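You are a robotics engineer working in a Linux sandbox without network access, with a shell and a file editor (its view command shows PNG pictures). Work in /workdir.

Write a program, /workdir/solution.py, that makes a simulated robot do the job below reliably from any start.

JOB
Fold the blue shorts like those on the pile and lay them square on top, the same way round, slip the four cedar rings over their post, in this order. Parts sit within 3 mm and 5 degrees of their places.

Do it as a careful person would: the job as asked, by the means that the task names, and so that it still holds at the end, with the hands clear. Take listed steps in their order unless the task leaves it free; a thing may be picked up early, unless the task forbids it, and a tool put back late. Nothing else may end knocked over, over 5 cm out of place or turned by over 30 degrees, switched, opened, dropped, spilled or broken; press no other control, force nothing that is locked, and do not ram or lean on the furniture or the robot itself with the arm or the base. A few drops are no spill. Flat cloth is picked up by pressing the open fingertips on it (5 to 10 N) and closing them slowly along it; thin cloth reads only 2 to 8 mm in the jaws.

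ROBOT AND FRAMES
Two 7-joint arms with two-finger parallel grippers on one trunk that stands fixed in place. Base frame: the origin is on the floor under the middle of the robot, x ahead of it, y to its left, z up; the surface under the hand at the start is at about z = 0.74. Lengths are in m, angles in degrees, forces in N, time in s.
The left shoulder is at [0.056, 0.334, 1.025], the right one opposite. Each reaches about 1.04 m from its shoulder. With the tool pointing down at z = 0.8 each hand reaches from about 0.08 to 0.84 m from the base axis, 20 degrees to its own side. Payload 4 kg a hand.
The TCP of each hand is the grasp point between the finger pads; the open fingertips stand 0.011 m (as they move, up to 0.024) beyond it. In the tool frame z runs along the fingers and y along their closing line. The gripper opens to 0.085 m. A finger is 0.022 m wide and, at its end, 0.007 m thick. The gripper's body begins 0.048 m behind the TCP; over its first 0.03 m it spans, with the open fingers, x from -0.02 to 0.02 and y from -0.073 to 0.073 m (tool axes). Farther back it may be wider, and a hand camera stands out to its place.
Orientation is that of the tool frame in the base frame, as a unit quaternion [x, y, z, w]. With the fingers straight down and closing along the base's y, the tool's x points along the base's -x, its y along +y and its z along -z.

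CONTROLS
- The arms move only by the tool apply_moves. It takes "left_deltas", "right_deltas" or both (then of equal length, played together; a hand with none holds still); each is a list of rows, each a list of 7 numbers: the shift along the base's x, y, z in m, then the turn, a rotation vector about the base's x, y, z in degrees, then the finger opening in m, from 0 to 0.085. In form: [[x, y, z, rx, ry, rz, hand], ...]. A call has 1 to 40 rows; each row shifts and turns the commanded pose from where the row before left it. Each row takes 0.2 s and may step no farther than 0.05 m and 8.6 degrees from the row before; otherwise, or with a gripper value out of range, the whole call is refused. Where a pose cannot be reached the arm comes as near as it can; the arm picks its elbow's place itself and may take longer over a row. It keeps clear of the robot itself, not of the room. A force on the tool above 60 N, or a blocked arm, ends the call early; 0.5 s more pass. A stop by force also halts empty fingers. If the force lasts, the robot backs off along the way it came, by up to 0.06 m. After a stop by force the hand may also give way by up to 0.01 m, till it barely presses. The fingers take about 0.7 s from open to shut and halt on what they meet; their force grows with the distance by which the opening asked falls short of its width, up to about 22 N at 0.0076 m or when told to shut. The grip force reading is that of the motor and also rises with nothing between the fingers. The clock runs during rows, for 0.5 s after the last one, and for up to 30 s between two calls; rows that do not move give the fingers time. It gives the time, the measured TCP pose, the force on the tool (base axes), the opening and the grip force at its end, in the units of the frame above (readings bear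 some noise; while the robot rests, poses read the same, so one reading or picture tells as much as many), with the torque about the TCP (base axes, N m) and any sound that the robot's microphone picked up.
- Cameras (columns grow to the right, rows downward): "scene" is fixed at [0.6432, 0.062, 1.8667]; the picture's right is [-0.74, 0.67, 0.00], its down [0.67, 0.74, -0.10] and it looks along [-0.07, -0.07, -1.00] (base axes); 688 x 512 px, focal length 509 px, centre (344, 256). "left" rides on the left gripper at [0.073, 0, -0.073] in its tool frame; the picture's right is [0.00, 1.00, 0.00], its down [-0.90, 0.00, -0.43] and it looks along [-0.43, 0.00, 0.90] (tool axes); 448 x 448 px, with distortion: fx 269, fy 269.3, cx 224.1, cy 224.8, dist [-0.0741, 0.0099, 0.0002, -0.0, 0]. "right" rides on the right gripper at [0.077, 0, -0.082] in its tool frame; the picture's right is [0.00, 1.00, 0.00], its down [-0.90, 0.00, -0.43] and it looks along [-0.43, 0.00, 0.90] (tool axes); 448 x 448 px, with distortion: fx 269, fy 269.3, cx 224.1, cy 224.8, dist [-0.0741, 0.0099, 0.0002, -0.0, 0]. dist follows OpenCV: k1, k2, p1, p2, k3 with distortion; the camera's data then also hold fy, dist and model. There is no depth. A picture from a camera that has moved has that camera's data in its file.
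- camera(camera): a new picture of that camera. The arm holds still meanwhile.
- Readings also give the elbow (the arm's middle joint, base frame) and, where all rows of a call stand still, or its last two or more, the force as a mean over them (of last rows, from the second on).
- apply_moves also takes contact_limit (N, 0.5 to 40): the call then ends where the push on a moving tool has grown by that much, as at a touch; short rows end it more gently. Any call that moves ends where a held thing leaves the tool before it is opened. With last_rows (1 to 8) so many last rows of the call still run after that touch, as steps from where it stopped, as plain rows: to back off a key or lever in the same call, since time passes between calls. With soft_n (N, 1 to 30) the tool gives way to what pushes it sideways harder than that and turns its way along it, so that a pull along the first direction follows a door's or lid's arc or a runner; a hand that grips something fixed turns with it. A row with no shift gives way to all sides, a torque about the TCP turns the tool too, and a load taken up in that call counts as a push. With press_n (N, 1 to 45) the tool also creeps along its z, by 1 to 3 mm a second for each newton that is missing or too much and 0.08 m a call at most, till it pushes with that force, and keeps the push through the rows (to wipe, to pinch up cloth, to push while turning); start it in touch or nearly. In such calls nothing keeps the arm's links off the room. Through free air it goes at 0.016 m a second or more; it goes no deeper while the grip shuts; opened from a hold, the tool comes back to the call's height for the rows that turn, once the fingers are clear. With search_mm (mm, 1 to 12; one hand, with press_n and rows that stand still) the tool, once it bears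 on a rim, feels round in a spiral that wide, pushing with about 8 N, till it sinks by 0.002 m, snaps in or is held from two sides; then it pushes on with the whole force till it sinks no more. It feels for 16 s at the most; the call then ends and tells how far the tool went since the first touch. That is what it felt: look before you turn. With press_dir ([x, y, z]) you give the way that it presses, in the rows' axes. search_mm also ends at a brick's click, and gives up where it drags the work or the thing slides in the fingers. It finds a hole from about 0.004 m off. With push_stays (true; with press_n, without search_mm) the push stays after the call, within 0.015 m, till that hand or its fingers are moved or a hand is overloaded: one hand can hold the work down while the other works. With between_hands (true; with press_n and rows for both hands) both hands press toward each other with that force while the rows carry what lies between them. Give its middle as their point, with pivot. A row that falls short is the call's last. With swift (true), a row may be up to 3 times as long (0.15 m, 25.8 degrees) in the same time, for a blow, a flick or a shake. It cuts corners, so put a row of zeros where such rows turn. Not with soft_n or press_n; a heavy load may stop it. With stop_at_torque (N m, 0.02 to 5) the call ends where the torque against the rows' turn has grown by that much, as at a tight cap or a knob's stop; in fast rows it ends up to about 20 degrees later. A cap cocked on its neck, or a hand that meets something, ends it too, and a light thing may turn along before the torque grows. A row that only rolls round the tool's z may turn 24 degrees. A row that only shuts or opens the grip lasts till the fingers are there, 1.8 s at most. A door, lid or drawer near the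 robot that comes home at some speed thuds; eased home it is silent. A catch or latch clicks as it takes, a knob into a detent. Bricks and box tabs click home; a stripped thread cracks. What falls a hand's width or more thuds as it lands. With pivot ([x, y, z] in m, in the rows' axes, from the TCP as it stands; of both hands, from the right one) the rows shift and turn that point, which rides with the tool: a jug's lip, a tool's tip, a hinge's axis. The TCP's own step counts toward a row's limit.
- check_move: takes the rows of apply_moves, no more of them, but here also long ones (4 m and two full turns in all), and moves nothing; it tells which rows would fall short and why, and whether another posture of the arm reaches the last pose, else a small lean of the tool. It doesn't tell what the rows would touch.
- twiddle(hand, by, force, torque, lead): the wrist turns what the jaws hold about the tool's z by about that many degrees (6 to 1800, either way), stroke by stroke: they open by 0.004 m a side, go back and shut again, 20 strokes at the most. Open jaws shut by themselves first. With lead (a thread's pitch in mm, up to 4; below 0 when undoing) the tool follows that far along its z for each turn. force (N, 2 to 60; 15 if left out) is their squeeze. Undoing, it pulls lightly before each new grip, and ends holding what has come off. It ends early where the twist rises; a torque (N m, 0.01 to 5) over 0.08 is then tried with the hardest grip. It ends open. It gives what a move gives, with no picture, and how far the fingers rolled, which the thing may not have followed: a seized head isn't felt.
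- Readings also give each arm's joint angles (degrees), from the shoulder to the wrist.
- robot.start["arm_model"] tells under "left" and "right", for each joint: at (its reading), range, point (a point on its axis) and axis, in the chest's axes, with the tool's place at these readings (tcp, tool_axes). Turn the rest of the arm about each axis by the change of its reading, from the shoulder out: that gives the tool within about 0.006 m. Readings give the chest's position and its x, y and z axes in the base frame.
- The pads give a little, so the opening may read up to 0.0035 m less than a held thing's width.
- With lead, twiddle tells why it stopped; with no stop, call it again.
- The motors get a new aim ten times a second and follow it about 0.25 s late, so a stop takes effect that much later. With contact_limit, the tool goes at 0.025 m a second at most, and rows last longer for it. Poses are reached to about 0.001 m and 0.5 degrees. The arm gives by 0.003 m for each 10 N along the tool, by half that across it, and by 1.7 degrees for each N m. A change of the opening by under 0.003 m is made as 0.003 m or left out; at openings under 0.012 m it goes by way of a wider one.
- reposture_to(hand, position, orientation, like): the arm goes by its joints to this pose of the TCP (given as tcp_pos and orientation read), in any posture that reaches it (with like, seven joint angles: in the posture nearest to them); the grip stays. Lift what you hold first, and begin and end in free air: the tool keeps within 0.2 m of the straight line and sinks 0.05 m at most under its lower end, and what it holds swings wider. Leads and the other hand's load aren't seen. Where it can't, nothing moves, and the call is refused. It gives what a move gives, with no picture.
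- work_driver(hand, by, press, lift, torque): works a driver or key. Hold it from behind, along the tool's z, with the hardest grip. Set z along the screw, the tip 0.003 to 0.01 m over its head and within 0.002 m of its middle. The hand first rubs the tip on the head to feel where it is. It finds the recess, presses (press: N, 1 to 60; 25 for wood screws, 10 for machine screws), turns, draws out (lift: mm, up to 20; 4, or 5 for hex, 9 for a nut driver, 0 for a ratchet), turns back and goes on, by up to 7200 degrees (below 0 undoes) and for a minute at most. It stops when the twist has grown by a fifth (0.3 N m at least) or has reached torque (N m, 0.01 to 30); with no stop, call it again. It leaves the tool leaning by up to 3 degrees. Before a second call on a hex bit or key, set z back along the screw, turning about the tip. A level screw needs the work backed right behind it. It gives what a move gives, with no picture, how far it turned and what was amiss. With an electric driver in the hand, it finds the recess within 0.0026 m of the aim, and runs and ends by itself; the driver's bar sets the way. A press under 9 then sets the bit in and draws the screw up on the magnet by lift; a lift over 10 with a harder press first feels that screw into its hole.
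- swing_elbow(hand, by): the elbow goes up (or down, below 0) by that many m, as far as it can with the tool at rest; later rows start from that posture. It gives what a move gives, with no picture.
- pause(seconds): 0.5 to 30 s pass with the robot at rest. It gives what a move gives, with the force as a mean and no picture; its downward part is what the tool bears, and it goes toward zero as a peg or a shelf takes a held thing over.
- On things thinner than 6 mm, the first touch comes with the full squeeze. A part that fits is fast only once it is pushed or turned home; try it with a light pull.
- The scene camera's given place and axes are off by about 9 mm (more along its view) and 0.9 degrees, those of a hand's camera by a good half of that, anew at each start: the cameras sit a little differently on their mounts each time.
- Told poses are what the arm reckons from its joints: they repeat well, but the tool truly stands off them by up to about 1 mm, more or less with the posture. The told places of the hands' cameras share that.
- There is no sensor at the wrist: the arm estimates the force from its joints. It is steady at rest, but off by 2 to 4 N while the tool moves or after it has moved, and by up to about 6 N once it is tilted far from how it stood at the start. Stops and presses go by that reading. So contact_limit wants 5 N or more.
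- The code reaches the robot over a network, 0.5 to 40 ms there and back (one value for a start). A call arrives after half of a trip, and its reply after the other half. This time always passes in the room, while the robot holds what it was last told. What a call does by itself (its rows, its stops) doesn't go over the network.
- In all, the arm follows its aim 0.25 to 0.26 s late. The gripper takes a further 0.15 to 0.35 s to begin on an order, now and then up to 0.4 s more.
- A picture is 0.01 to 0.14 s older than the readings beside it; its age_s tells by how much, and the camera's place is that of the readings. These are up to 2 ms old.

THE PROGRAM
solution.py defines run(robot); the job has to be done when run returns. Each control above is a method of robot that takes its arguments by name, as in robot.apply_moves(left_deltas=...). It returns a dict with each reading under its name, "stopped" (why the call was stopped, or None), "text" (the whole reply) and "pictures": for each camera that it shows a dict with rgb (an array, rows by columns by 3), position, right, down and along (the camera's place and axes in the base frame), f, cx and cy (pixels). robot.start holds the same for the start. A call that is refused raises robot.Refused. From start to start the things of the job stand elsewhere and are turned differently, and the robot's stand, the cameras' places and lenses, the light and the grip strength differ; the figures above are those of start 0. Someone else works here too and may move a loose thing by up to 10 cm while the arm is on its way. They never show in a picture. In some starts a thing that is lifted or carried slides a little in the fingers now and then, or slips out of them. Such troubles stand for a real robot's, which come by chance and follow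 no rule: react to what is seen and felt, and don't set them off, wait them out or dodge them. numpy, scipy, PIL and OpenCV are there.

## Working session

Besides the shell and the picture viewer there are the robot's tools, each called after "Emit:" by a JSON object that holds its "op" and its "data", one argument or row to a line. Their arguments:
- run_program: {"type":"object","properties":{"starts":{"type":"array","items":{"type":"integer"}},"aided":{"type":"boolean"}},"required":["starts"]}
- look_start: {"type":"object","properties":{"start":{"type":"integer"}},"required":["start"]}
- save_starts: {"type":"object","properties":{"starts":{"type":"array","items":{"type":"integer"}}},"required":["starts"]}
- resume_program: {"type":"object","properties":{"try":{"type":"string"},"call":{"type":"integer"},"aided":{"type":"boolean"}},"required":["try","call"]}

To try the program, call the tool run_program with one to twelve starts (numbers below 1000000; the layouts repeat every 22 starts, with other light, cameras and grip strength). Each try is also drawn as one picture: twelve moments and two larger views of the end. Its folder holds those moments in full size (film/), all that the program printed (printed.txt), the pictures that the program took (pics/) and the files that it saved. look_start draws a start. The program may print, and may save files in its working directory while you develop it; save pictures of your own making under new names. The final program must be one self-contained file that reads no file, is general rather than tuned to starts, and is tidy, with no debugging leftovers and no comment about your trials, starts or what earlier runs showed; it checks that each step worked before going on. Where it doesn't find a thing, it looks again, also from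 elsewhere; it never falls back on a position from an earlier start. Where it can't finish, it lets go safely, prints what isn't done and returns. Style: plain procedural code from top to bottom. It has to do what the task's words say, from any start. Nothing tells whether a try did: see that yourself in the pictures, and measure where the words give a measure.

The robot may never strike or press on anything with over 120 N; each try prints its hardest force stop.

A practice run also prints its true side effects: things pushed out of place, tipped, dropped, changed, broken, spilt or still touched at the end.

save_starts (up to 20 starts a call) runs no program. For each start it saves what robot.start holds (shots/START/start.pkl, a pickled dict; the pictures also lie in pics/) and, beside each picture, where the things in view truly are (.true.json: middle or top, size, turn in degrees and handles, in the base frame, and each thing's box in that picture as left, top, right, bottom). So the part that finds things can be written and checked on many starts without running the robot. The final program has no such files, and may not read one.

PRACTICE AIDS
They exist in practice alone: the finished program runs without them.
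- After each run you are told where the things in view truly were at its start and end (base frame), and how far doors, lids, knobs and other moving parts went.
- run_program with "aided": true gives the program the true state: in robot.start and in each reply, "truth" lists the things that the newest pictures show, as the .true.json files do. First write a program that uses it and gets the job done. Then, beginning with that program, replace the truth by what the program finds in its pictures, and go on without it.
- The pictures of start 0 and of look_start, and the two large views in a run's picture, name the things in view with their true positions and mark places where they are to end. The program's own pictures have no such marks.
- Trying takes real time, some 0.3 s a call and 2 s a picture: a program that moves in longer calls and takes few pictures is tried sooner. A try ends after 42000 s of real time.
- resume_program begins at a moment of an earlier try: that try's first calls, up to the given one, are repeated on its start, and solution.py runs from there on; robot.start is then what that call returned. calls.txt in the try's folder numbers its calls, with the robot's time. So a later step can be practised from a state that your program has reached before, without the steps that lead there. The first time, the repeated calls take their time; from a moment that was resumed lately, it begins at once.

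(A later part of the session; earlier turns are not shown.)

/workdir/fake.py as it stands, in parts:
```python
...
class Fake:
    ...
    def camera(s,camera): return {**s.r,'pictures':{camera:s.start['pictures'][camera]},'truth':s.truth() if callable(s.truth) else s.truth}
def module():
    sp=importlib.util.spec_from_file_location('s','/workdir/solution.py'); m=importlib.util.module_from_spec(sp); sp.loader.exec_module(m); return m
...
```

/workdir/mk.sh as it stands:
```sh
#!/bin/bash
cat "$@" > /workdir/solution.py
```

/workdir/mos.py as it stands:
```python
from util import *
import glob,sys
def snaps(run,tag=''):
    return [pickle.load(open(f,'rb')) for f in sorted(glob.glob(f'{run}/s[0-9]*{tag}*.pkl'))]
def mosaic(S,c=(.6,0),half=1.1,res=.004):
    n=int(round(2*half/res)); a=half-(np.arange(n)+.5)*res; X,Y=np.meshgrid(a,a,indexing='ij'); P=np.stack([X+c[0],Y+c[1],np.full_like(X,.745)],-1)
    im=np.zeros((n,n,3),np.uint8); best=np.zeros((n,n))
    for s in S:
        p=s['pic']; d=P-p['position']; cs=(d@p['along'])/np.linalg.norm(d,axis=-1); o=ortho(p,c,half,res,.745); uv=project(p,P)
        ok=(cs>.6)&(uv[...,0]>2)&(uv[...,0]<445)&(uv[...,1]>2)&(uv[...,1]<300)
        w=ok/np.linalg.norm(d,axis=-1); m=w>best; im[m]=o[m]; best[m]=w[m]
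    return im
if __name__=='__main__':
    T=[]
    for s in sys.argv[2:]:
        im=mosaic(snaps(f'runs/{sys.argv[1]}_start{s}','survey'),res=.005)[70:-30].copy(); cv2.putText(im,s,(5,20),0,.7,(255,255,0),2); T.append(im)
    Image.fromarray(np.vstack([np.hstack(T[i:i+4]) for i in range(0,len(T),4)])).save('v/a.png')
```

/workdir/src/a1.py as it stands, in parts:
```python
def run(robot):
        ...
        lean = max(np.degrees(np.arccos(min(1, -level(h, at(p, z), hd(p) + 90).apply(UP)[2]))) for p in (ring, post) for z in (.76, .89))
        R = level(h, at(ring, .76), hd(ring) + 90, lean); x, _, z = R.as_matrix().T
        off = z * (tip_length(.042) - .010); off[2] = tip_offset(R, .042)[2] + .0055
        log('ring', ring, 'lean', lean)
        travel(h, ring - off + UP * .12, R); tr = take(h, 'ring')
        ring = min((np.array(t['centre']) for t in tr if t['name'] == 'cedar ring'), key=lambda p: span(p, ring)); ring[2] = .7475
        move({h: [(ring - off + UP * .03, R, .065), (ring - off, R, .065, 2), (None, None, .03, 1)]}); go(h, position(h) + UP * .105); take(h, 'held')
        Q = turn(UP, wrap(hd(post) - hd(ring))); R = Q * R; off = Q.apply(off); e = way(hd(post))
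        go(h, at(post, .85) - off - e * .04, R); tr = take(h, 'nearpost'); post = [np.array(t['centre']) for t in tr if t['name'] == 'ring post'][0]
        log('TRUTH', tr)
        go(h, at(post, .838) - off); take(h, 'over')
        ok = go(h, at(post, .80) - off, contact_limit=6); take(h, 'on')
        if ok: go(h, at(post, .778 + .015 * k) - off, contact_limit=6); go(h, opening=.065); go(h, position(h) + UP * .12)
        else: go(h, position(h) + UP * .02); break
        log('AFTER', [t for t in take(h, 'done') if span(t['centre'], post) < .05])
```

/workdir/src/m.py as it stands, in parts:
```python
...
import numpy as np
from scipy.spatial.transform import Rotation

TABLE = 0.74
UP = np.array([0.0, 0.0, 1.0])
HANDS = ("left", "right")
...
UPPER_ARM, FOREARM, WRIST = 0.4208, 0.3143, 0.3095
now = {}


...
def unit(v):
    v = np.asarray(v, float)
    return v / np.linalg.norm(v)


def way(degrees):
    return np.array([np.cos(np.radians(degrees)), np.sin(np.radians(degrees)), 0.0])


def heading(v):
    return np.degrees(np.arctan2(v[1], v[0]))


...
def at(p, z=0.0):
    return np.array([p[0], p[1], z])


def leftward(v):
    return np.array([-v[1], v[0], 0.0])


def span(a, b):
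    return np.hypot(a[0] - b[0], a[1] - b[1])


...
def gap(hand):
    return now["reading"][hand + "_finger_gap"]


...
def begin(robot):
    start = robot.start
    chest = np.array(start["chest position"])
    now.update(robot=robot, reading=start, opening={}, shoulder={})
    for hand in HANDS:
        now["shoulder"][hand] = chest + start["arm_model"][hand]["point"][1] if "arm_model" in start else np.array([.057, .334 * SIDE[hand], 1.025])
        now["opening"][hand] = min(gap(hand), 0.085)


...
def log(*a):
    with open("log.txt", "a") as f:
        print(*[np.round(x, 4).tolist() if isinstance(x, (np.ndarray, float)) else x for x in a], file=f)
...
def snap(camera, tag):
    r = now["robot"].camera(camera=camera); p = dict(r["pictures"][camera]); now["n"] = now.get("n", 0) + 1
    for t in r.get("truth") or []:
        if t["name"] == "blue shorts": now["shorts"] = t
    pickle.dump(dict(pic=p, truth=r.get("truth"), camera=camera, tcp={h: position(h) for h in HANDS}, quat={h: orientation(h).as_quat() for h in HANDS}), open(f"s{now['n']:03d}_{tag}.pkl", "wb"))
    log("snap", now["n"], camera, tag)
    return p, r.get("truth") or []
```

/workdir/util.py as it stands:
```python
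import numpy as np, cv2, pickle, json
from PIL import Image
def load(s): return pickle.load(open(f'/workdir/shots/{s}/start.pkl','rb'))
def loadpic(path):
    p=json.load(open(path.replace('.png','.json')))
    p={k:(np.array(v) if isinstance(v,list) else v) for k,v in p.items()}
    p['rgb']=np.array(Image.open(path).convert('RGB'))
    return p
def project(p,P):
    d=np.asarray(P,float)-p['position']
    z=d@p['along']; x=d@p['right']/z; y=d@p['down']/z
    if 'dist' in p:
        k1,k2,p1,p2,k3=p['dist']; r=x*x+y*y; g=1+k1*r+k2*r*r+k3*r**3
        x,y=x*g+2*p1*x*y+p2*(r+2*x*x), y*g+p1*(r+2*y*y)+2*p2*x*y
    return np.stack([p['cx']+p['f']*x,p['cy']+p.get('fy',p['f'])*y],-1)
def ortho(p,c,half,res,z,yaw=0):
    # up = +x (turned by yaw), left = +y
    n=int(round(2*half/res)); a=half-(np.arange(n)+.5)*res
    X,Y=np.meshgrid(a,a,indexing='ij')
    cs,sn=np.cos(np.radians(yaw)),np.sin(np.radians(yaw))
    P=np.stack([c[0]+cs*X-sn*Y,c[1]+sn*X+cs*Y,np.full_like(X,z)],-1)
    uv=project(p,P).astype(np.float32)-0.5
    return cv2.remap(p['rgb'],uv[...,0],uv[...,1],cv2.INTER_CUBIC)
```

View /workdir/v/a.png

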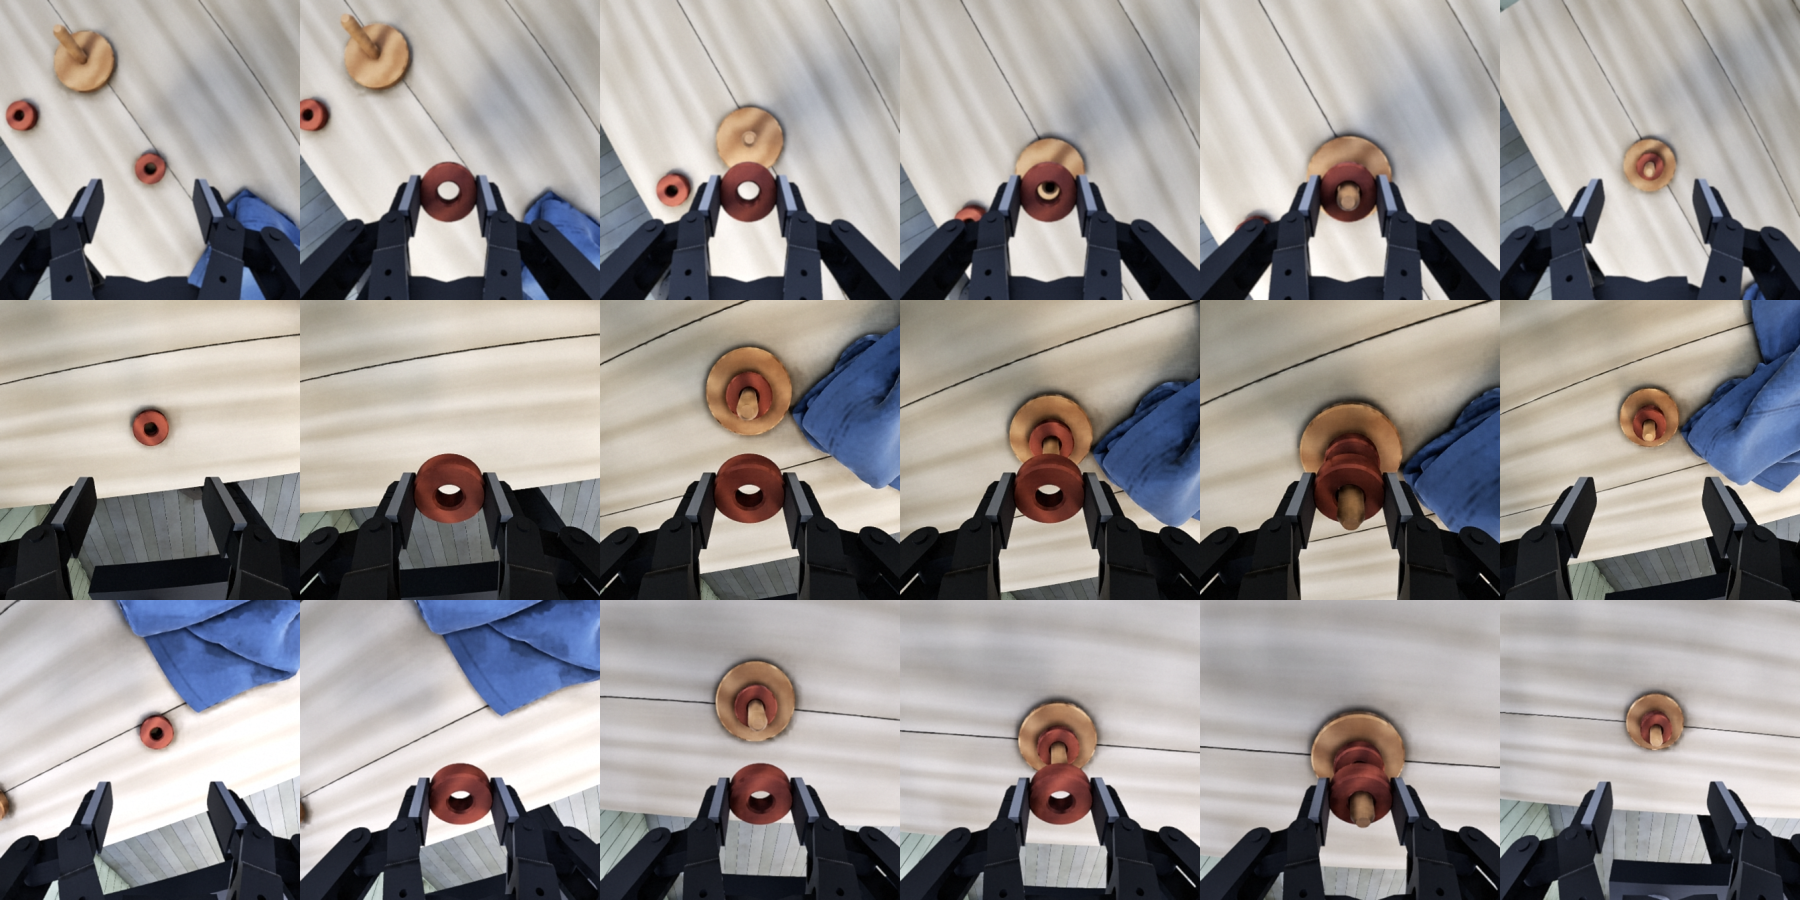

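```bash
cd /workdir; python - <<'E'
from mos import *
import collections
def idx(c): 
    c=c.astype(float); s=c.sum(-1)+20; return np.stack([(c[...,0]-c[...,2])/s,(c[...,0]-c[...,1])/s,s/3],-1)
pics=[]
for s in range(24):
    d=load(s)
    for cam in ('left','right'):
        T=json.load(open(f'shots/{s}/pics/000_scene.true.json'))['things']; pics.append((f'{s}{cam[0]}',d['pictures'][cam],T))
for r in sorted(glob.glob('runs/016*')):
    for k,x in enumerate(snaps(r,'survey')): pics.append((r[14:]+x['camera'][0]+'s',x['pic'],x['truth']))
st=collections.defaultdict(lambda:collections.defaultdict(list))
for name,p,T in pics:
    I=idx(cv2.GaussianBlur(p['rgb'],(0,0),.8))
    for t in T:
        if t['name']=='folded shorts': continue
        r={'blue shorts':.04,'ring post':.028,'cedar ring':.014}[t['name']]; a=np.linspace(0,6.28,24)
        P=np.array([*t['centre'][:2],.755 if r<.04 else .78])+np.stack([np.cos(a)*r,np.sin(a)*r,a*0],1)
        if ((P-p['position'])@p['along']<.1).any() or np.linalg.norm(P[0]-p['position'])>.75: continue
        uv=project(p,P).astype(int)
        if uv.min()<12 or uv[:,0].max()>435 or uv[:,1].max()>255: continue
        st[name][t['name']].append(np.median(I[uv[:,1],uv[:,0]],0))
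        if r<.04:
            P=np.array([*t['centre'][:2],.74])+np.stack([np.cos(a)*.07,np.sin(a)*.07,a*0],1); uv=np.clip(project(p,P).astype(int),0,447); st[name]['table'].append(np.median(I[uv[:,1],uv[:,0]],0))
for k in ('blue shorts','table','ring post','cedar ring'):
    A=np.array([v for n in st for v in st[n][k]]); print(k,len(A),np.round(np.percentile(A,[0,5,50,95,100],axis=0).T,2).tolist())
A=np.array([np.mean(st[n]['ring post'],0)-np.mean(st[n]['table'],0) for n in st if st[n]['ring post']]); print('post-table',np.round(np.percentile(A,[0,5,50,95,100],axis=0).T,2).tolist())
E
```

```text
blue shorts 11 [[-0.26, -0.25, -0.21, -0.18, -0.18], [-0.09, -0.09, -0.08, -0.06, -0.06], [101.33, 102.58, 126.83, 165.33, 174.83]]
table 158 [[-0.01, 0.01, 0.03, 0.05, 0.08], [-0.0, 0.0, 0.01, 0.03, 0.04], [133.33, 157.36, 198.92, 241.78, 257.83]]
ring post 31 [[0.14, 0.15, 0.21, 0.24, 0.28], [0.07, 0.08, 0.11, 0.13, 0.16], [82.33, 105.33, 137.5, 176.58, 187.67]]
cedar ring 127 [[0.04, 0.19, 0.29, 0.34, 0.36], [0.02, 0.14, 0.24, 0.29, 0.31], [50.33, 63.85, 92.83, 131.78, 207.67]]
post-table [[0.14, 0.15, 0.18, 0.2, 0.23], [0.07, 0.08, 0.1, 0.12, 0.14], [-80.61, -80.16, -52.72, -32.53, -27.38]]
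```

```bash
cd /workdir; cat > src/p.py <<'E'


# ---------------------------------------------------------------- pictures

def mounted(picture, mount):
    """The camera's true place and axes (rows: right, down, along), given its mounting error."""
    axes = np.array([picture["right"], picture["down"], picture["along"]])
    return picture["position"] + mount[:3] @ axes, Rotation.from_rotvec(mount[3:]).as_matrix() @ axes


def photo(hand, tag="x"):
    picture = dict(now["robot"].camera(camera=hand)["pictures"][hand]) if "snap" not in globals() else snap(hand, tag)[0]
    picture.update(hand=hand, shut=gap(hand) < 0.02)
    return picture


def colours(picture, points):
    """The picture's colours at a grid of points in the room, and where it shows them."""
    eye, axes = mounted(picture, now["mount"][picture["hand"]])
    ray = (points - eye) @ axes.T
    seen = ray[..., 2] > 0.55 * np.linalg.norm(ray, axis=-1)
    x, y = (np.where(seen, ray[..., k] / np.maximum(ray[..., 2], 1e-6), 0) for k in (0, 1))
    k1, k2, p1, p2, k3 = picture["dist"]
    r = x * x + y * y
    gain = 1 + k1 * r + k2 * r ** 2 + k3 * r ** 3
    column = picture["cx"] + picture["f"] * (x * gain + 2 * p1 * x * y + p2 * (r + 2 * x * x))
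    row = picture["cy"] + picture["fy"] * (y * gain + p1 * (r + 2 * y * y) + 2 * p2 * x * y)
    height, width = picture["rgb"].shape[:2]
    seen &= (column > 2) & (column < width - 2) & (row > 2) & (row < height - 2)
    if picture["shut"]:
        seen &= row < np.interp(abs(column - picture["cx"]), [28, 55, 224], [240, 275, 365])
    elif picture["shut"] is not None:
        seen &= row < np.interp(abs(column - picture["cx"]), [35, 36], [340, 245])
    rgb = cv2.remap(np.asarray(picture["rgb"], np.float32), (column - 0.5).astype(np.float32),
                    (row - 0.5).astype(np.float32), cv2.INTER_CUBIC)
    return np.maximum(rgb, 0), seen


def grid(centre, half, cell):
    """A level square of points; rows run along x and columns along y."""
    steps = np.arange(-half, half, cell)
    return centre + np.stack(np.broadcast_arrays(steps[:, None], steps[None, :], 0.0), -1)


def tint(rgb, weights):
    return rgb @ np.float32(weights) / (rgb.sum(-1) + 20)


def disk(radius, cell):
    size = 2 * int(round(radius / cell)) + 1
    return cv2.getStructuringElement(cv2.MORPH_ELLIPSE, (size, size))


def opened(mask, radius, cell):
    return cv2.morphologyEx(mask.astype(np.uint8), cv2.MORPH_OPEN, disk(radius, cell)) > 0


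def closed(mask, radius, cell):
    return cv2.morphologyEx(mask.astype(np.uint8), cv2.MORPH_CLOSE, disk(radius, cell)) > 0


def blobs(mask, least):
    """The connected parts of a mask with at least so many cells, the largest first."""
    count, labels, stats, _ = cv2.connectedComponentsWithStats(mask.astype(np.uint8))
    return [labels == k for k in sorted(range(1, count), key=lambda k: -stats[k, 4]) if stats[k, 4] >= least]


# ---------------------------------------------------------------- rings and post

def round_edge(picture, rough, radius):
    """Fit the outline of a level wooden disk, as thick as a ring, near a rough centre. None if it does not fit."""
    eye, _ = mounted(picture, now["mount"][picture["hand"]])
    rays = np.array([way(a) for a in range(0, 360, 6)])
    centre = np.array(rough, float)
    for width in (0.009, 0.004):
        slant = at(centre - eye) / (eye[2] - centre[2]) * RING_THICKNESS / 2
        offsets = np.linspace(-width, width, 41)
        reach = radius + abs(rays @ slant)
        rgb, seen = colours(picture, centre + (reach[:, None] + offsets)[..., None] * rays[:, None])
        warm = cv2.GaussianBlur(rgb @ np.float32([2, -1, -1]), (9, 1), 0)
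        drop = warm[:, :-4] - warm[:, 4:]
        good = seen.all(1) & (drop.max(1) > 0.3 * np.median(drop.max(1)))
        if good.sum() < 36:
            return None
        found, design = offsets[2:-2][drop.argmax(1)][good], np.c_[rays[good, :2], np.ones(good.sum())]
        fit = least_squares(lambda v: design @ v - found, np.zeros(3), loss="cauchy", f_scale=0.0005)
        centre += at(fit.x)
    return centre if np.median(abs(fit.fun)) < 0.0012 and abs(fit.x[2]) < 0.003 else None


def wooden_things(picture, centre, half):
    """The rings and posts that a picture shows on the table around a point."""
    cell = 0.002
    points = grid(at(centre, TABLE + RING_THICKNESS / 2), half, cell)
    rgb, seen = colours(picture, points)
    if not seen.any():
        return [], []
    rgb = cv2.GaussianBlur(rgb, (0, 0), 1)
    warm, red = tint(rgb, [1, 0, -1]), tint(rgb, [1, -2, 1])
    wood = seen & (warm > np.percentile(warm[seen], 70) + 0.07) & (warm > 0.08)
    posts = [round_edge(picture, points[blob].mean(0), POST_RADIUS)
             for blob in blobs(opened(closed(wood, 0.006, cell), 0.03, cell), 1)]
    rings = [round_edge(picture, points[blob].mean(0), RING_RADIUS)
             for blob in blobs(opened(closed(wood & (red > 0.08), 0.012, cell), 0.012, cell), 1)]
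    posts = [p for p in posts if p is not None]
    return [r for r in rings if r is not None and all(span(r, p) > 0.05 for p in posts)], posts


def sighting(picture, point):
    """The ray to a point in the camera's own axes, which no later calibration changes."""
    eye, axes = mounted(picture, now["mount"][picture["hand"]])
    return picture, axes @ (point - eye)


def on_table(seen, mount):
    eye, axes = mounted(seen[0], mount)
    ray = seen[1] @ axes
    return eye + ray * (TABLE + RING_THICKNESS / 2 - eye[2]) / ray[2]


def groups(points, within):
    """Indices of the points that lie together, the largest group first."""
    found = []
    for k, p in enumerate(points):
        near = [g for g in found if span(p, np.mean([points[j] for j in g], 0)) < within]
        near[0].append(k) if near else found.append([k])
    return sorted(found, key=len, reverse=True)


def calibrate(hand, sightings):
    """Find the camera's mounting error with which all sightings of each thing fall on one spot."""
    same = [g for g in groups([on_table(s, now["mount"][hand]) for s in sightings], 0.03) if len(g) > 1]

    def misses(mount):
        spots = np.array([on_table(s, mount)[:2] for s in sightings])
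        weights = np.array([1 / (0.0002 + 0.002 * s[1] @ s[1]) for s in sightings])[:, None]
        apart = [(spots[g] - np.average(spots[g], 0, weights[g, 0] ** 2)) * weights[g] for g in same]
        return np.concatenate([np.concatenate(apart).ravel(), mount / np.repeat([0.005, 0.008], 3)])

    if same:
        rough = least_squares(misses, np.zeros(6), loss="soft_l1", x_scale=0.005).x
        now["mount"][hand] = least_squares(misses, rough, loss="cauchy", f_scale=2, x_scale=0.005).x
E
python - <<'E'
s=open('/workdir/src/m.py').read()
s=s.replace("from scipy.spatial.transform","from scipy.optimize import least_squares, minimize\nfrom scipy.spatial.transform").replace("now = {}\n","RING_RADIUS, RING_THICKNESS, POST_RADIUS, POST_HEIGHT = 0.021, 0.015, 0.042, 0.085\nnow = {}\n").replace("opening={}, shoulder={})","opening={}, shoulder={}, mount={h: np.zeros(6) for h in HANDS})")
open('/workdir/src/m.py','w').write(s)
E
./mk.sh src/m.py src/p.py; cat > t1.py <<'E'
from fake import module
from mos import *
import time
m=module()
for r in sorted(glob.glob('runs/016*')):
    m.now['mount']={h:np.zeros(6) for h in m.HANDS}
    fs=sorted(glob.glob(r+'/s[0-9]*.pkl')); S=snaps(r); out=[]
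    for f,x in zip(fs,S): x['tag']=f.split('_')[-1][:-4]; x['pic'].update(hand=x['camera'],shut=False)
    h=S[-1]['camera']; sig=[]; n=[0,0,0]
    for x in S:
        if x['camera']!=h or x['tag'] not in('survey','ring','nearpost','done'): continue
        rings,posts=m.wooden_things(x['pic'],x['pic']['position'],.6 if x['tag']=='survey' else .25)
        for kind,L in (('cedar ring',rings),('ring post',posts)):
            for p in L:
                t=min((np.array(t['centre']) for t in x['truth'] if t['name']==kind),key=lambda q:m.span(q,p),default=np.zeros(3))
                if m.span(t,p)>.03: n[2]+=1; print('  false?',x['tag'],kind,np.round(p,3)); continue
                sig.append((m.sighting(x['pic'],p),t,x['tag'])); n[kind=='ring post']+=1
    err=lambda tags:np.round([1000*m.span(m.on_table(s,m.now['mount'][h]),t) for s,t,g in sig if g in tags],1)
    f=lambda e:f'{np.median(e):.1f}/{e.max():.1f}'
    o=[f(err(['survey'])),f(err(['ring','nearpost']))]
    for tags in (['survey'],['survey','ring','nearpost','done']):
        m.now['mount'][h]=np.zeros(6); m.calibrate(h,[s for s,t,g in sig if g in tags]); o+=['|',f(err(['survey'])),f(err(['ring','nearpost']))]
    print(r[9:],n,*o,np.round(m.now['mount'][h]*1000,1))
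E
time python t1.py
```

```text
  false? nearpost cedar ring [0.567 0.268 0.747]
start0 [7, 2, 1] 8.4/10.4 0.8/7.0 | 16.2/17.1 8.1/8.5 | 33.5/39.9 36.4/36.6 [-37.3 -10.2  -0.8   1.2  -4.7 -75.2]
  false? nearpost cedar ring [0.429 0.274 0.747]
start1 [8, 5, 1] 3.2/4.4 4.8/5.7 | 5.8/7.0 4.9/5.8 | 0.9/2.6 0.7/1.4 [ 4.9 -3.5  5.2  3.   7.6 -9. ]
start10 [7, 7, 0] 12.5/13.4 10.5/10.6 | 3.7/4.5 2.0/2.3 | 1.1/1.9 1.1/1.7 [ 6.7 -6.1 -1.6  2.  -8.4 -0.6]
  false? nearpost cedar ring [0.221 0.807 0.747]
start13 [5, 6, 1] 5.6/6.3 4.2/7.6 | 1.8/4.1 2.1/6.3 | 5.0/5.4 4.1/4.4 [-5.1 -2.1  9.3  3.4 -7.   2.3]
  false? nearpost cedar ring [0.313 0.607 0.747]
start14 [7, 5, 1] 4.0/8.9 3.2/3.4 | 4.9/7.7 3.0/4.0 | 2.4/4.6 2.3/2.9 [ 4.  -0.6  4.4  4.5 -2.6 -5.9]
  false? nearpost cedar ring [0.592 0.166 0.747]
start15 [7, 6, 1] 9.4/10.8 4.9/12.5 | 7.2/9.1 4.5/10.6 | 5.2/6.3 5.7/8.8 [ 1.4 -2.9 16.1  0.8  1.   0.3]
start17 [6, 6, 0] 11.6/13.5 8.4/8.4 | 5.8/8.8 4.2/4.5 | 2.6/3.5 2.4/2.6 [-5.6 -6.4  3.7  6.2  7.2 -3.8]
start19 [8, 5, 0] 4.0/6.2 2.6/2.7 | 6.0/6.2 1.3/1.7 | 5.1/6.4 4.8/5.2 [ 1.9 -8.5 -3.3 13.4  0.7  1.7]
  false? nearpost cedar ring [0.302 0.661 0.747]
  false? nearpost cedar ring [0.301 0.657 0.747]
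start2 [9, 5, 2] 4.7/7.5 2.2/7.0 | 6.6/8.8 1.6/8.3 | 5.2/7.1 7.0/11.7 [-2.9 -9.7 -3.9 16.2 -2.5  3.4]
start3 [7, 8, 0] 3.8/5.1 0.8/2.1 | 4.2/4.7 0.8/1.4 | 3.5/4.0 2.8/3.4 [ 2.2 -5.8 -3.1 11.4  5.9  0.3]
  false? nearpost cedar ring [0.112 0.616 0.747]
  false? nearpost cedar ring [0.107 0.629 0.747]
start7 [6, 5, 2] 5.6/5.6 6.4/9.6 | 5.6/5.6 6.4/9.6 | 3.1/3.1 5.0/5.4 [ 7.5  2.   8.2  3.  -1.4 -6.6]
start9 [7, 6, 0] 7.0/7.5 3.5/4.1 | 3.5/4.4 2.3/2.8 | 3.4/4.0 2.9/3.1 [-4.2 -1.2 -1.1  8.4 -1.4 -8.6]
real	0m7.233s
user	0m6.975s
sys	0m0.600s
```

```bash
cd /workdir; cat > t1.py <<'E'
from fake import module
from mos import *
from scipy.optimize import least_squares
m=module()
for r in sorted(glob.glob('runs/016*'))[:8]:
    m.now['mount']={h:np.zeros(6) for h in m.HANDS}
    fs=sorted(glob.glob(r+'/s[0-9]*.pkl')); S=snaps(r); out=[]
    for f,x in zip(fs,S): x['tag']=f.split('_')[-1][:-4]; x['pic'].update(hand=x['camera'],shut=False)
    h=S[-1]['camera']; sig=[]
    for k,x in enumerate(S):
        if x['camera']!=h or x['tag'] not in('survey','ring','nearpost','done'): continue
        rings,posts=m.wooden_things(x['pic'],x['pic']['position'],.6 if x['tag']=='survey' else .25)
        for kind,L in (('cedar ring',rings),('ring post',posts)):
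            for p in L:
                t=min((np.array(t['centre']) for t in x['truth'] if t['name']==kind),key=lambda q:m.span(q,p),default=np.zeros(3))
                if m.span(t,p)<.025: sig.append((m.sighting(x['pic'],p),t,x['tag'][0]+str(k)+kind[0]+f":{x['pic']['age_s']:.2f}"))
    fit=least_squares(lambda v:np.r_[np.concatenate([(m.on_table(s,v)-t)[:2]/.001 for s,t,g in sig]),v/.008],np.zeros(6),loss='soft_l1',x_scale=.005)
    print(r[9:],np.round(fit.x*1000,1),*[f'{g}={e:.1f}' for (s,t,g),e in zip(sig,np.linalg.norm(fit.fun[:-6].reshape(-1,2),axis=1))])
E
python t1.py
```

```text
start0 [  1.3  -2.7 -28.9  14.3   7.2  -6.6] s2r:0.02=1.5 s3r:0.04=0.5 s4c:0.04=0.7 s4c:0.04=0.9 r9c:0.02=1.3 d14c:0.04=3.4 r15c:0.04=3.0 n17c:0.04=0.8 d20c:0.04=9.1
start1 [ 5.1 -4.6  5.6  5.5  6.5 -7.4] s2c:0.07=0.5 s2r:0.07=0.6 s3c:0.08=1.0 s3c:0.08=0.9 s4c:0.10=2.0 r9c:0.07=1.3 r9c:0.07=0.7 n11r:0.09=0.4 d14c:0.07=0.4 d14r:0.07=0.1 r15c:0.08=0.2 n17r:0.07=0.5 d20r:0.09=0.5
start10 [ 7.9 -5.3 -1.1  1.8 -6.7 -0.5] s5c:0.03=0.8 s6c:0.03=0.8 s6c:0.03=1.1 s6r:0.03=0.3 s7c:0.04=0.8 s7c:0.04=1.3 s7r:0.04=0.5 r9c:0.03=0.6 r9r:0.03=0.7 n11r:0.04=0.3 d14r:0.04=0.7 r15c:0.03=0.6 n17r:0.02=0.3 d20r:0.03=0.5
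start13 [-1.5  1.   7.2  4.1 -4.5  2.9] s1r:0.03=1.2 s2c:0.05=3.8 s2c:0.05=0.9 s3c:0.02=1.2 r9c:0.02=0.4 r9r:0.02=1.9 n11r:0.03=0.3 d14r:0.03=0.9 r15c:0.02=0.9 n17r:0.04=0.6 d20r:0.02=0.4
start14 [ 1.5 -0.5  5.4  4.6 -3.8 -6.6] s1c:0.04=1.1 s1r:0.04=2.7 s2c:0.04=2.8 s2c:0.04=0.1 s3c:0.03=0.9 r9c:0.05=0.7 n11r:0.04=0.3 d14c:0.03=1.5 d14r:0.03=0.4 r15c:0.03=0.4 n17r:0.02=0.1 d20r:0.04=0.6
start15 [ 0.2  4.2 12.7 -5.8  1.6 -3.2] s2c:0.10=0.9 s2c:0.10=0.8 s2r:0.10=1.0 s3r:0.12=2.6 s4c:0.11=0.5 s4c:0.11=1.4 r9c:0.11=0.8 r9c:0.11=1.3 r9r:0.11=3.7 n11r:0.10=1.1 d14r:0.11=1.7 r15c:0.11=0.2 d20r:0.10=1.0
start17 [-6.5 -3.6  2.6  3.9  7.9 -5.3] s2c:0.12=0.6 s2r:0.12=1.5 s3c:0.13=0.7 s3c:0.13=1.5 s3r:0.13=1.0 s4c:0.10=0.3 r9c:0.11=0.4 n11r:0.10=0.3 d14r:0.12=0.7 r15c:0.11=0.5 n17r:0.12=0.2 d20r:0.13=0.7
start19 [ 2.2 -2.2 -8.9  8.8  3.1 -1.4] s2c:0.08=1.0 s2c:0.08=1.2 s2r:0.08=0.2 s3c:0.09=1.5 s3c:0.09=0.4 s4c:0.10=0.7 r9c:0.09=1.0 n11r:0.07=0.4 d14r:0.07=0.3 r15c:0.10=0.4 n17r:0.08=1.0 d20c:0.10=1.1 d20r:0.10=1.5
```

```bash
cd /workdir; cat > t1.py <<'E'
from fake import module
from mos import *
m=module(); T=[]
for r,k in ((0,14),(0,11),(0,20),(7,14),(2,11),(15,17)):
    m.now['mount']={h:np.zeros(6) for h in m.HANDS}
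    x=snaps(f'runs/016_start{r}')[k]; x['pic'].update(hand=x['camera'],shut=False)
    c=[t['centre'] for t in x['truth'] if t['name']=='ring post'][0]
    rgb,seen=m.colours(x['pic'],m.grid(m.at(c,.7475),.075,.0005)); w=m.tint(rgb,[1,0,-1])
    T.append(np.vstack([np.clip(rgb*(.5+.5*seen[...,None]),0,255),np.repeat(np.clip(w*700,0,255)[...,None],3,2)]))
Image.fromarray(np.hstack(T).astype(np.uint8)).save('v/a.png')
E
python t1.py
```

```text
(no output)
```

View /workdir/v/a.png

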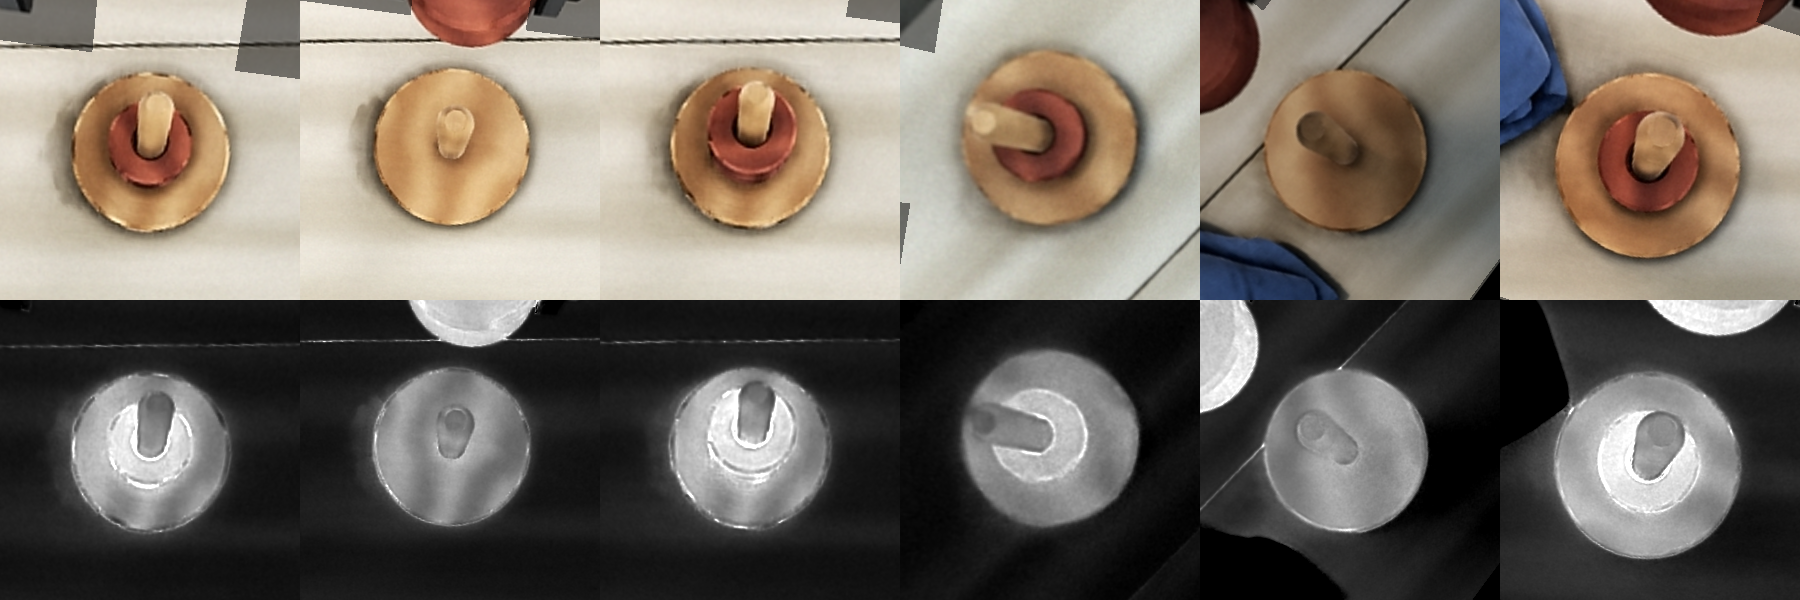

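```bash
cd /workdir; python - <<'E'
s=open('src/p.py').read()
s=s.replace('''    if picture["shut"]:
        seen &= row < np.interp(abs(column - picture["cx"]), [28, 55, 224], [240, 275, 365])
    elif picture["shut"] is not None:
        seen &= row < np.interp(abs(column - picture["cx"]), [35, 36], [340, 245])
''','''    middle = abs(column - picture["cx"]) < 56
    seen &= row < np.where(middle, 370 if picture["gap"] > 0.08 else picture.get("limit", 215), picture.get("limit", 252))
''').replace("shut=gap(hand) < 0.02","gap=gap(hand)")
s=s.replace("abs(fit.x[2]) < 0.003","abs(fit.x[2]) < 0.2 * radius").replace("        centre += at(fit.x)\n","        centre += at(fit.x)\n        grown += fit.x[2]\n").replace("centre = np.array(rough, float)","centre, grown = np.array(rough, float), 0.0").replace("reach = radius + abs","reach = radius + grown + abs").replace("abs(fit.x[2]) < 0.2 * radius","abs(grown) < 0.2 * radius").replace("np.repeat([0.005, 0.008], 3)","[0.005, 0.005, 0.015, 0.008, 0.008, 0.008]")
open('src/p.py','w').write(s)
E
cat > src/c.py <<'E'


# ---------------------------------------------------------------- reading the cloth

def blue(rgb):
    return tint(cv2.GaussianBlur(rgb, (0, 0), 0.7), [-1, 0, 1])


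def sample(view, name, points):
    cells = np.atleast_3d((points[..., :2] - view["points"][0, 0, :2]) / CELL).astype(np.float32)
    cells = cells.reshape(-1, points.shape[-2] if points.ndim > 1 else 1, 2)
    return cv2.remap(view[name].astype(np.float32), cells[..., 1], cells[..., 0], cv2.INTER_LINEAR).reshape(points.shape[:-1])


def outline(view):
    """Evenly spaced points round the cloth, anticlockwise."""
    found = cv2.findContours(view["mask"].astype(np.uint8), cv2.RETR_EXTERNAL, cv2.CHAIN_APPROX_NONE)[0]
    cells = max(found, key=len)[:, 0]
    points = gaussian_filter1d(view["points"][cells[:, 1], cells[:, 0]], 1, axis=0, mode="wrap")
    if np.cross(points, np.roll(points, -1, 0))[:, 2].sum() < 0:
        points = points[::-1]
    points = np.vstack([points, points[:1]])
    run = np.r_[0, np.cumsum(np.linalg.norm(np.diff(points, axis=0), axis=1))]
    return np.stack([np.interp(np.arange(0, run[-1], CELL), run, points[:, k]) for k in range(3)], 1)


def bends(edge, reach):
    """How sharply the outline turns at each point: above zero at corners, below in notches."""
    n = int(reach / CELL)
    before, after = edge - np.roll(edge, n, 0), np.roll(edge, -n, 0) - edge
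    return np.degrees(np.arctan2(np.cross(before, after)[:, 2], (before * after).sum(1)))


def inside_corner(edge, k, depth=0.024):
    """The point a little inside the outline's corner k."""
    return edge[k] + depth * unit(leftward(edge[(k + 12) % len(edge)] - edge[k - 12]))


def stitching(view, points, across):
    """How much each point looks like part of a thin dark line, with cloth equally bright on both sides."""
    middle = sample(view, "shade", points)
    a, b = (sample(view, "shade", points + side * 0.005 * across) for side in (1, -1))
    return np.clip((np.minimum(a, b) - middle - 0.25 * abs(a - b)) / 0.05, -0.3, 1)


def find_waist(view):
    """The stretch of the outline with the waistband's seam behind it: its two end corners, or None."""
    edge = view["edge"]
    count = len(edge)
    inward = np.cross(UP, np.roll(edge, -12, 0) - np.roll(edge, 12, 0))
    inward /= np.linalg.norm(inward, axis=1)[:, None]
    depths = np.arange(0.03, 0.068, 0.001)
    smooth = gaussian_filter1d(edge, 4, axis=0, mode="wrap")
    gain = stitching(view, smooth[:, None] + depths[:, None] * inward[:, None], inward[:, None]) - 0.35
    gain -= (abs(bends(edge, 0.025)) > 35)[:, None]
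    total, begun = np.zeros(len(depths)), np.zeros(len(depths), int)
    best, rows = (0, 0, 0), np.arange(len(depths))
    for k in range(count + count // 3):
        source = np.clip(rows + np.array([[0], [-1], [1]]), 0, len(depths) - 1)
        options = total[source] - np.array([[0], [0.25], [0.25]])
        begun = np.where(options.max(0) > 0, begun[source[options.argmax(0), rows]], k)
        total = np.maximum(options.max(0), 0) + gain[k % count]
        best = max(best, (total.max(), begun[total.argmax()], k))
    score, first, last = best
    view["score"] = score
    if score < 12:
        return None
    sharp, ends = bends(edge, 0.016), []
    for k, sense in ((first, -1), (last, 1)):
        ahead = (k + sense * np.arange(-5, 110)) % count
        start = np.argmax(abs(sharp[ahead]) > 38)
        ahead = ahead[start:start + 12]
        ends.append(ahead[abs(sharp[ahead]).argmax()])
    return ends if 0.2 < span(edge[ends[0]], edge[ends[1]]) < 0.42 else None


def find_seam(view, ends):
    """Where the middle seam meets the waist's edge and which way it runs, or None."""
    edge = view["edge"]
    a, b = edge[ends[0]], edge[ends[1]]
    along = unit(b - a)
    best = (0.3, None)
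    for angle in np.arange(-20, 20.1, 1.0):
        down = way(heading(along) + 90 + angle)
        starts = a + np.arange(0.08, span(a, b) - 0.05, 0.001)[:, None] * along
        score = stitching(view, starts[:, None] + np.arange(0.05, 0.17, CELL)[:, None] * down, leftward(down)).mean(1)
        best = max(best, (score.max(), (starts[score.argmax()], down)), key=lambda b: b[0])
    view["seamscore"] = best[0]
    if best[1] is None:
        return None
    start, down = best[1]
    return leave(view, start + 0.06 * down, -down), down


def leave(view, start, direction):
    """Where a line from a point on the cloth leaves it."""
    line = start + np.arange(0, 0.6, 0.001)[:, None] * direction
    return line[np.argmax(sample(view, "mask", line) < 0.5)]


def read_cloth(points, rgb, mask):
    view = dict(points=points, mask=mask, shade=np.log(cv2.GaussianBlur(rgb.sum(-1), (0, 0), 0.5) + 20), rgb=rgb)
    view.update(edge=outline(view), middle=points[mask].mean(0), area=mask.sum() * CELL ** 2)
    return view
E
sed -i 's/^from scipy.optimize/from scipy.ndimage import gaussian_filter1d\nfrom scipy.optimize/; s/^now = {}/CELL = 0.002\nnow = {}/' src/m.py
./mk.sh src/m.py src/p.py src/c.py; cat > t2.py <<'E'
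from fake import module
from mos import *
m=module(); m.now['mount']={'scene':np.zeros(6)}
def view_of(f,c=(.7,.05)):
    p=loadpic(f); p.update(hand='scene',gap=0,limit=999,dist=np.zeros(5),fy=p['f'])
    pts=m.grid(m.at(c,.745),.4,m.CELL); rgb,seen=m.colours(p,pts); mask=m.opened(seen&(m.blue(rgb)>.085),.004,m.CELL)
    mask&=~((pts[...,1]<-.215-(pts[...,0]-.72)*.17)&(pts[...,0]>.68))
    return m.read_cloth(pts,rgb,m.blobs(mask,500)[0])
def draw(v,marks,text='',size=400):
    im=np.clip(v['rgb']*1.2,0,255).astype(np.uint8).copy(); px=lambda p:tuple(int(round(x)) for x in ((p[:2]-v['points'][0,0,:2])/m.CELL)[::-1])
    for p,c in marks: cv2.circle(im,px(p),4,c,1)
    im=cv2.resize(np.ascontiguousarray(im[::-1,::-1]),(size,size),interpolation=cv2.INTER_AREA); cv2.putText(im,text,(3,14),0,.45,(255,0,0),1); return im
if __name__=='__main__':
  T=[]
  for k in (3,5):
    for s in (11,33,55,77,99,121,187,231):
        f=sorted(glob.glob(f'runs/015_start{s}/pics/*scene.png'))[k]; v=view_of(f); e=m.find_waist(v); M=[]
        if e:
            M=[(v['edge'][e[0]],(255,0,0)),(v['edge'][e[1]],(0,255,0))]; sm=m.find_seam(v,e)
            if sm: M+=[(sm[0]+sm[1]*d,(255,255,0)) for d in (0,.1,.28)]
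        T.append(draw(v,M,f"{s} {v['score']:.0f} {v.get('seamscore',0):.2f} A{v['area']:.3f} w{m.span(M[0][0],M[1][0]) if e else 0:.3f}"))
  Image.fromarray(np.vstack([np.hstack(T[i:i+4]) for i in range(0,16,4)])).save('v/a.png')
E
python t2.py
```

```text
(no output)
```

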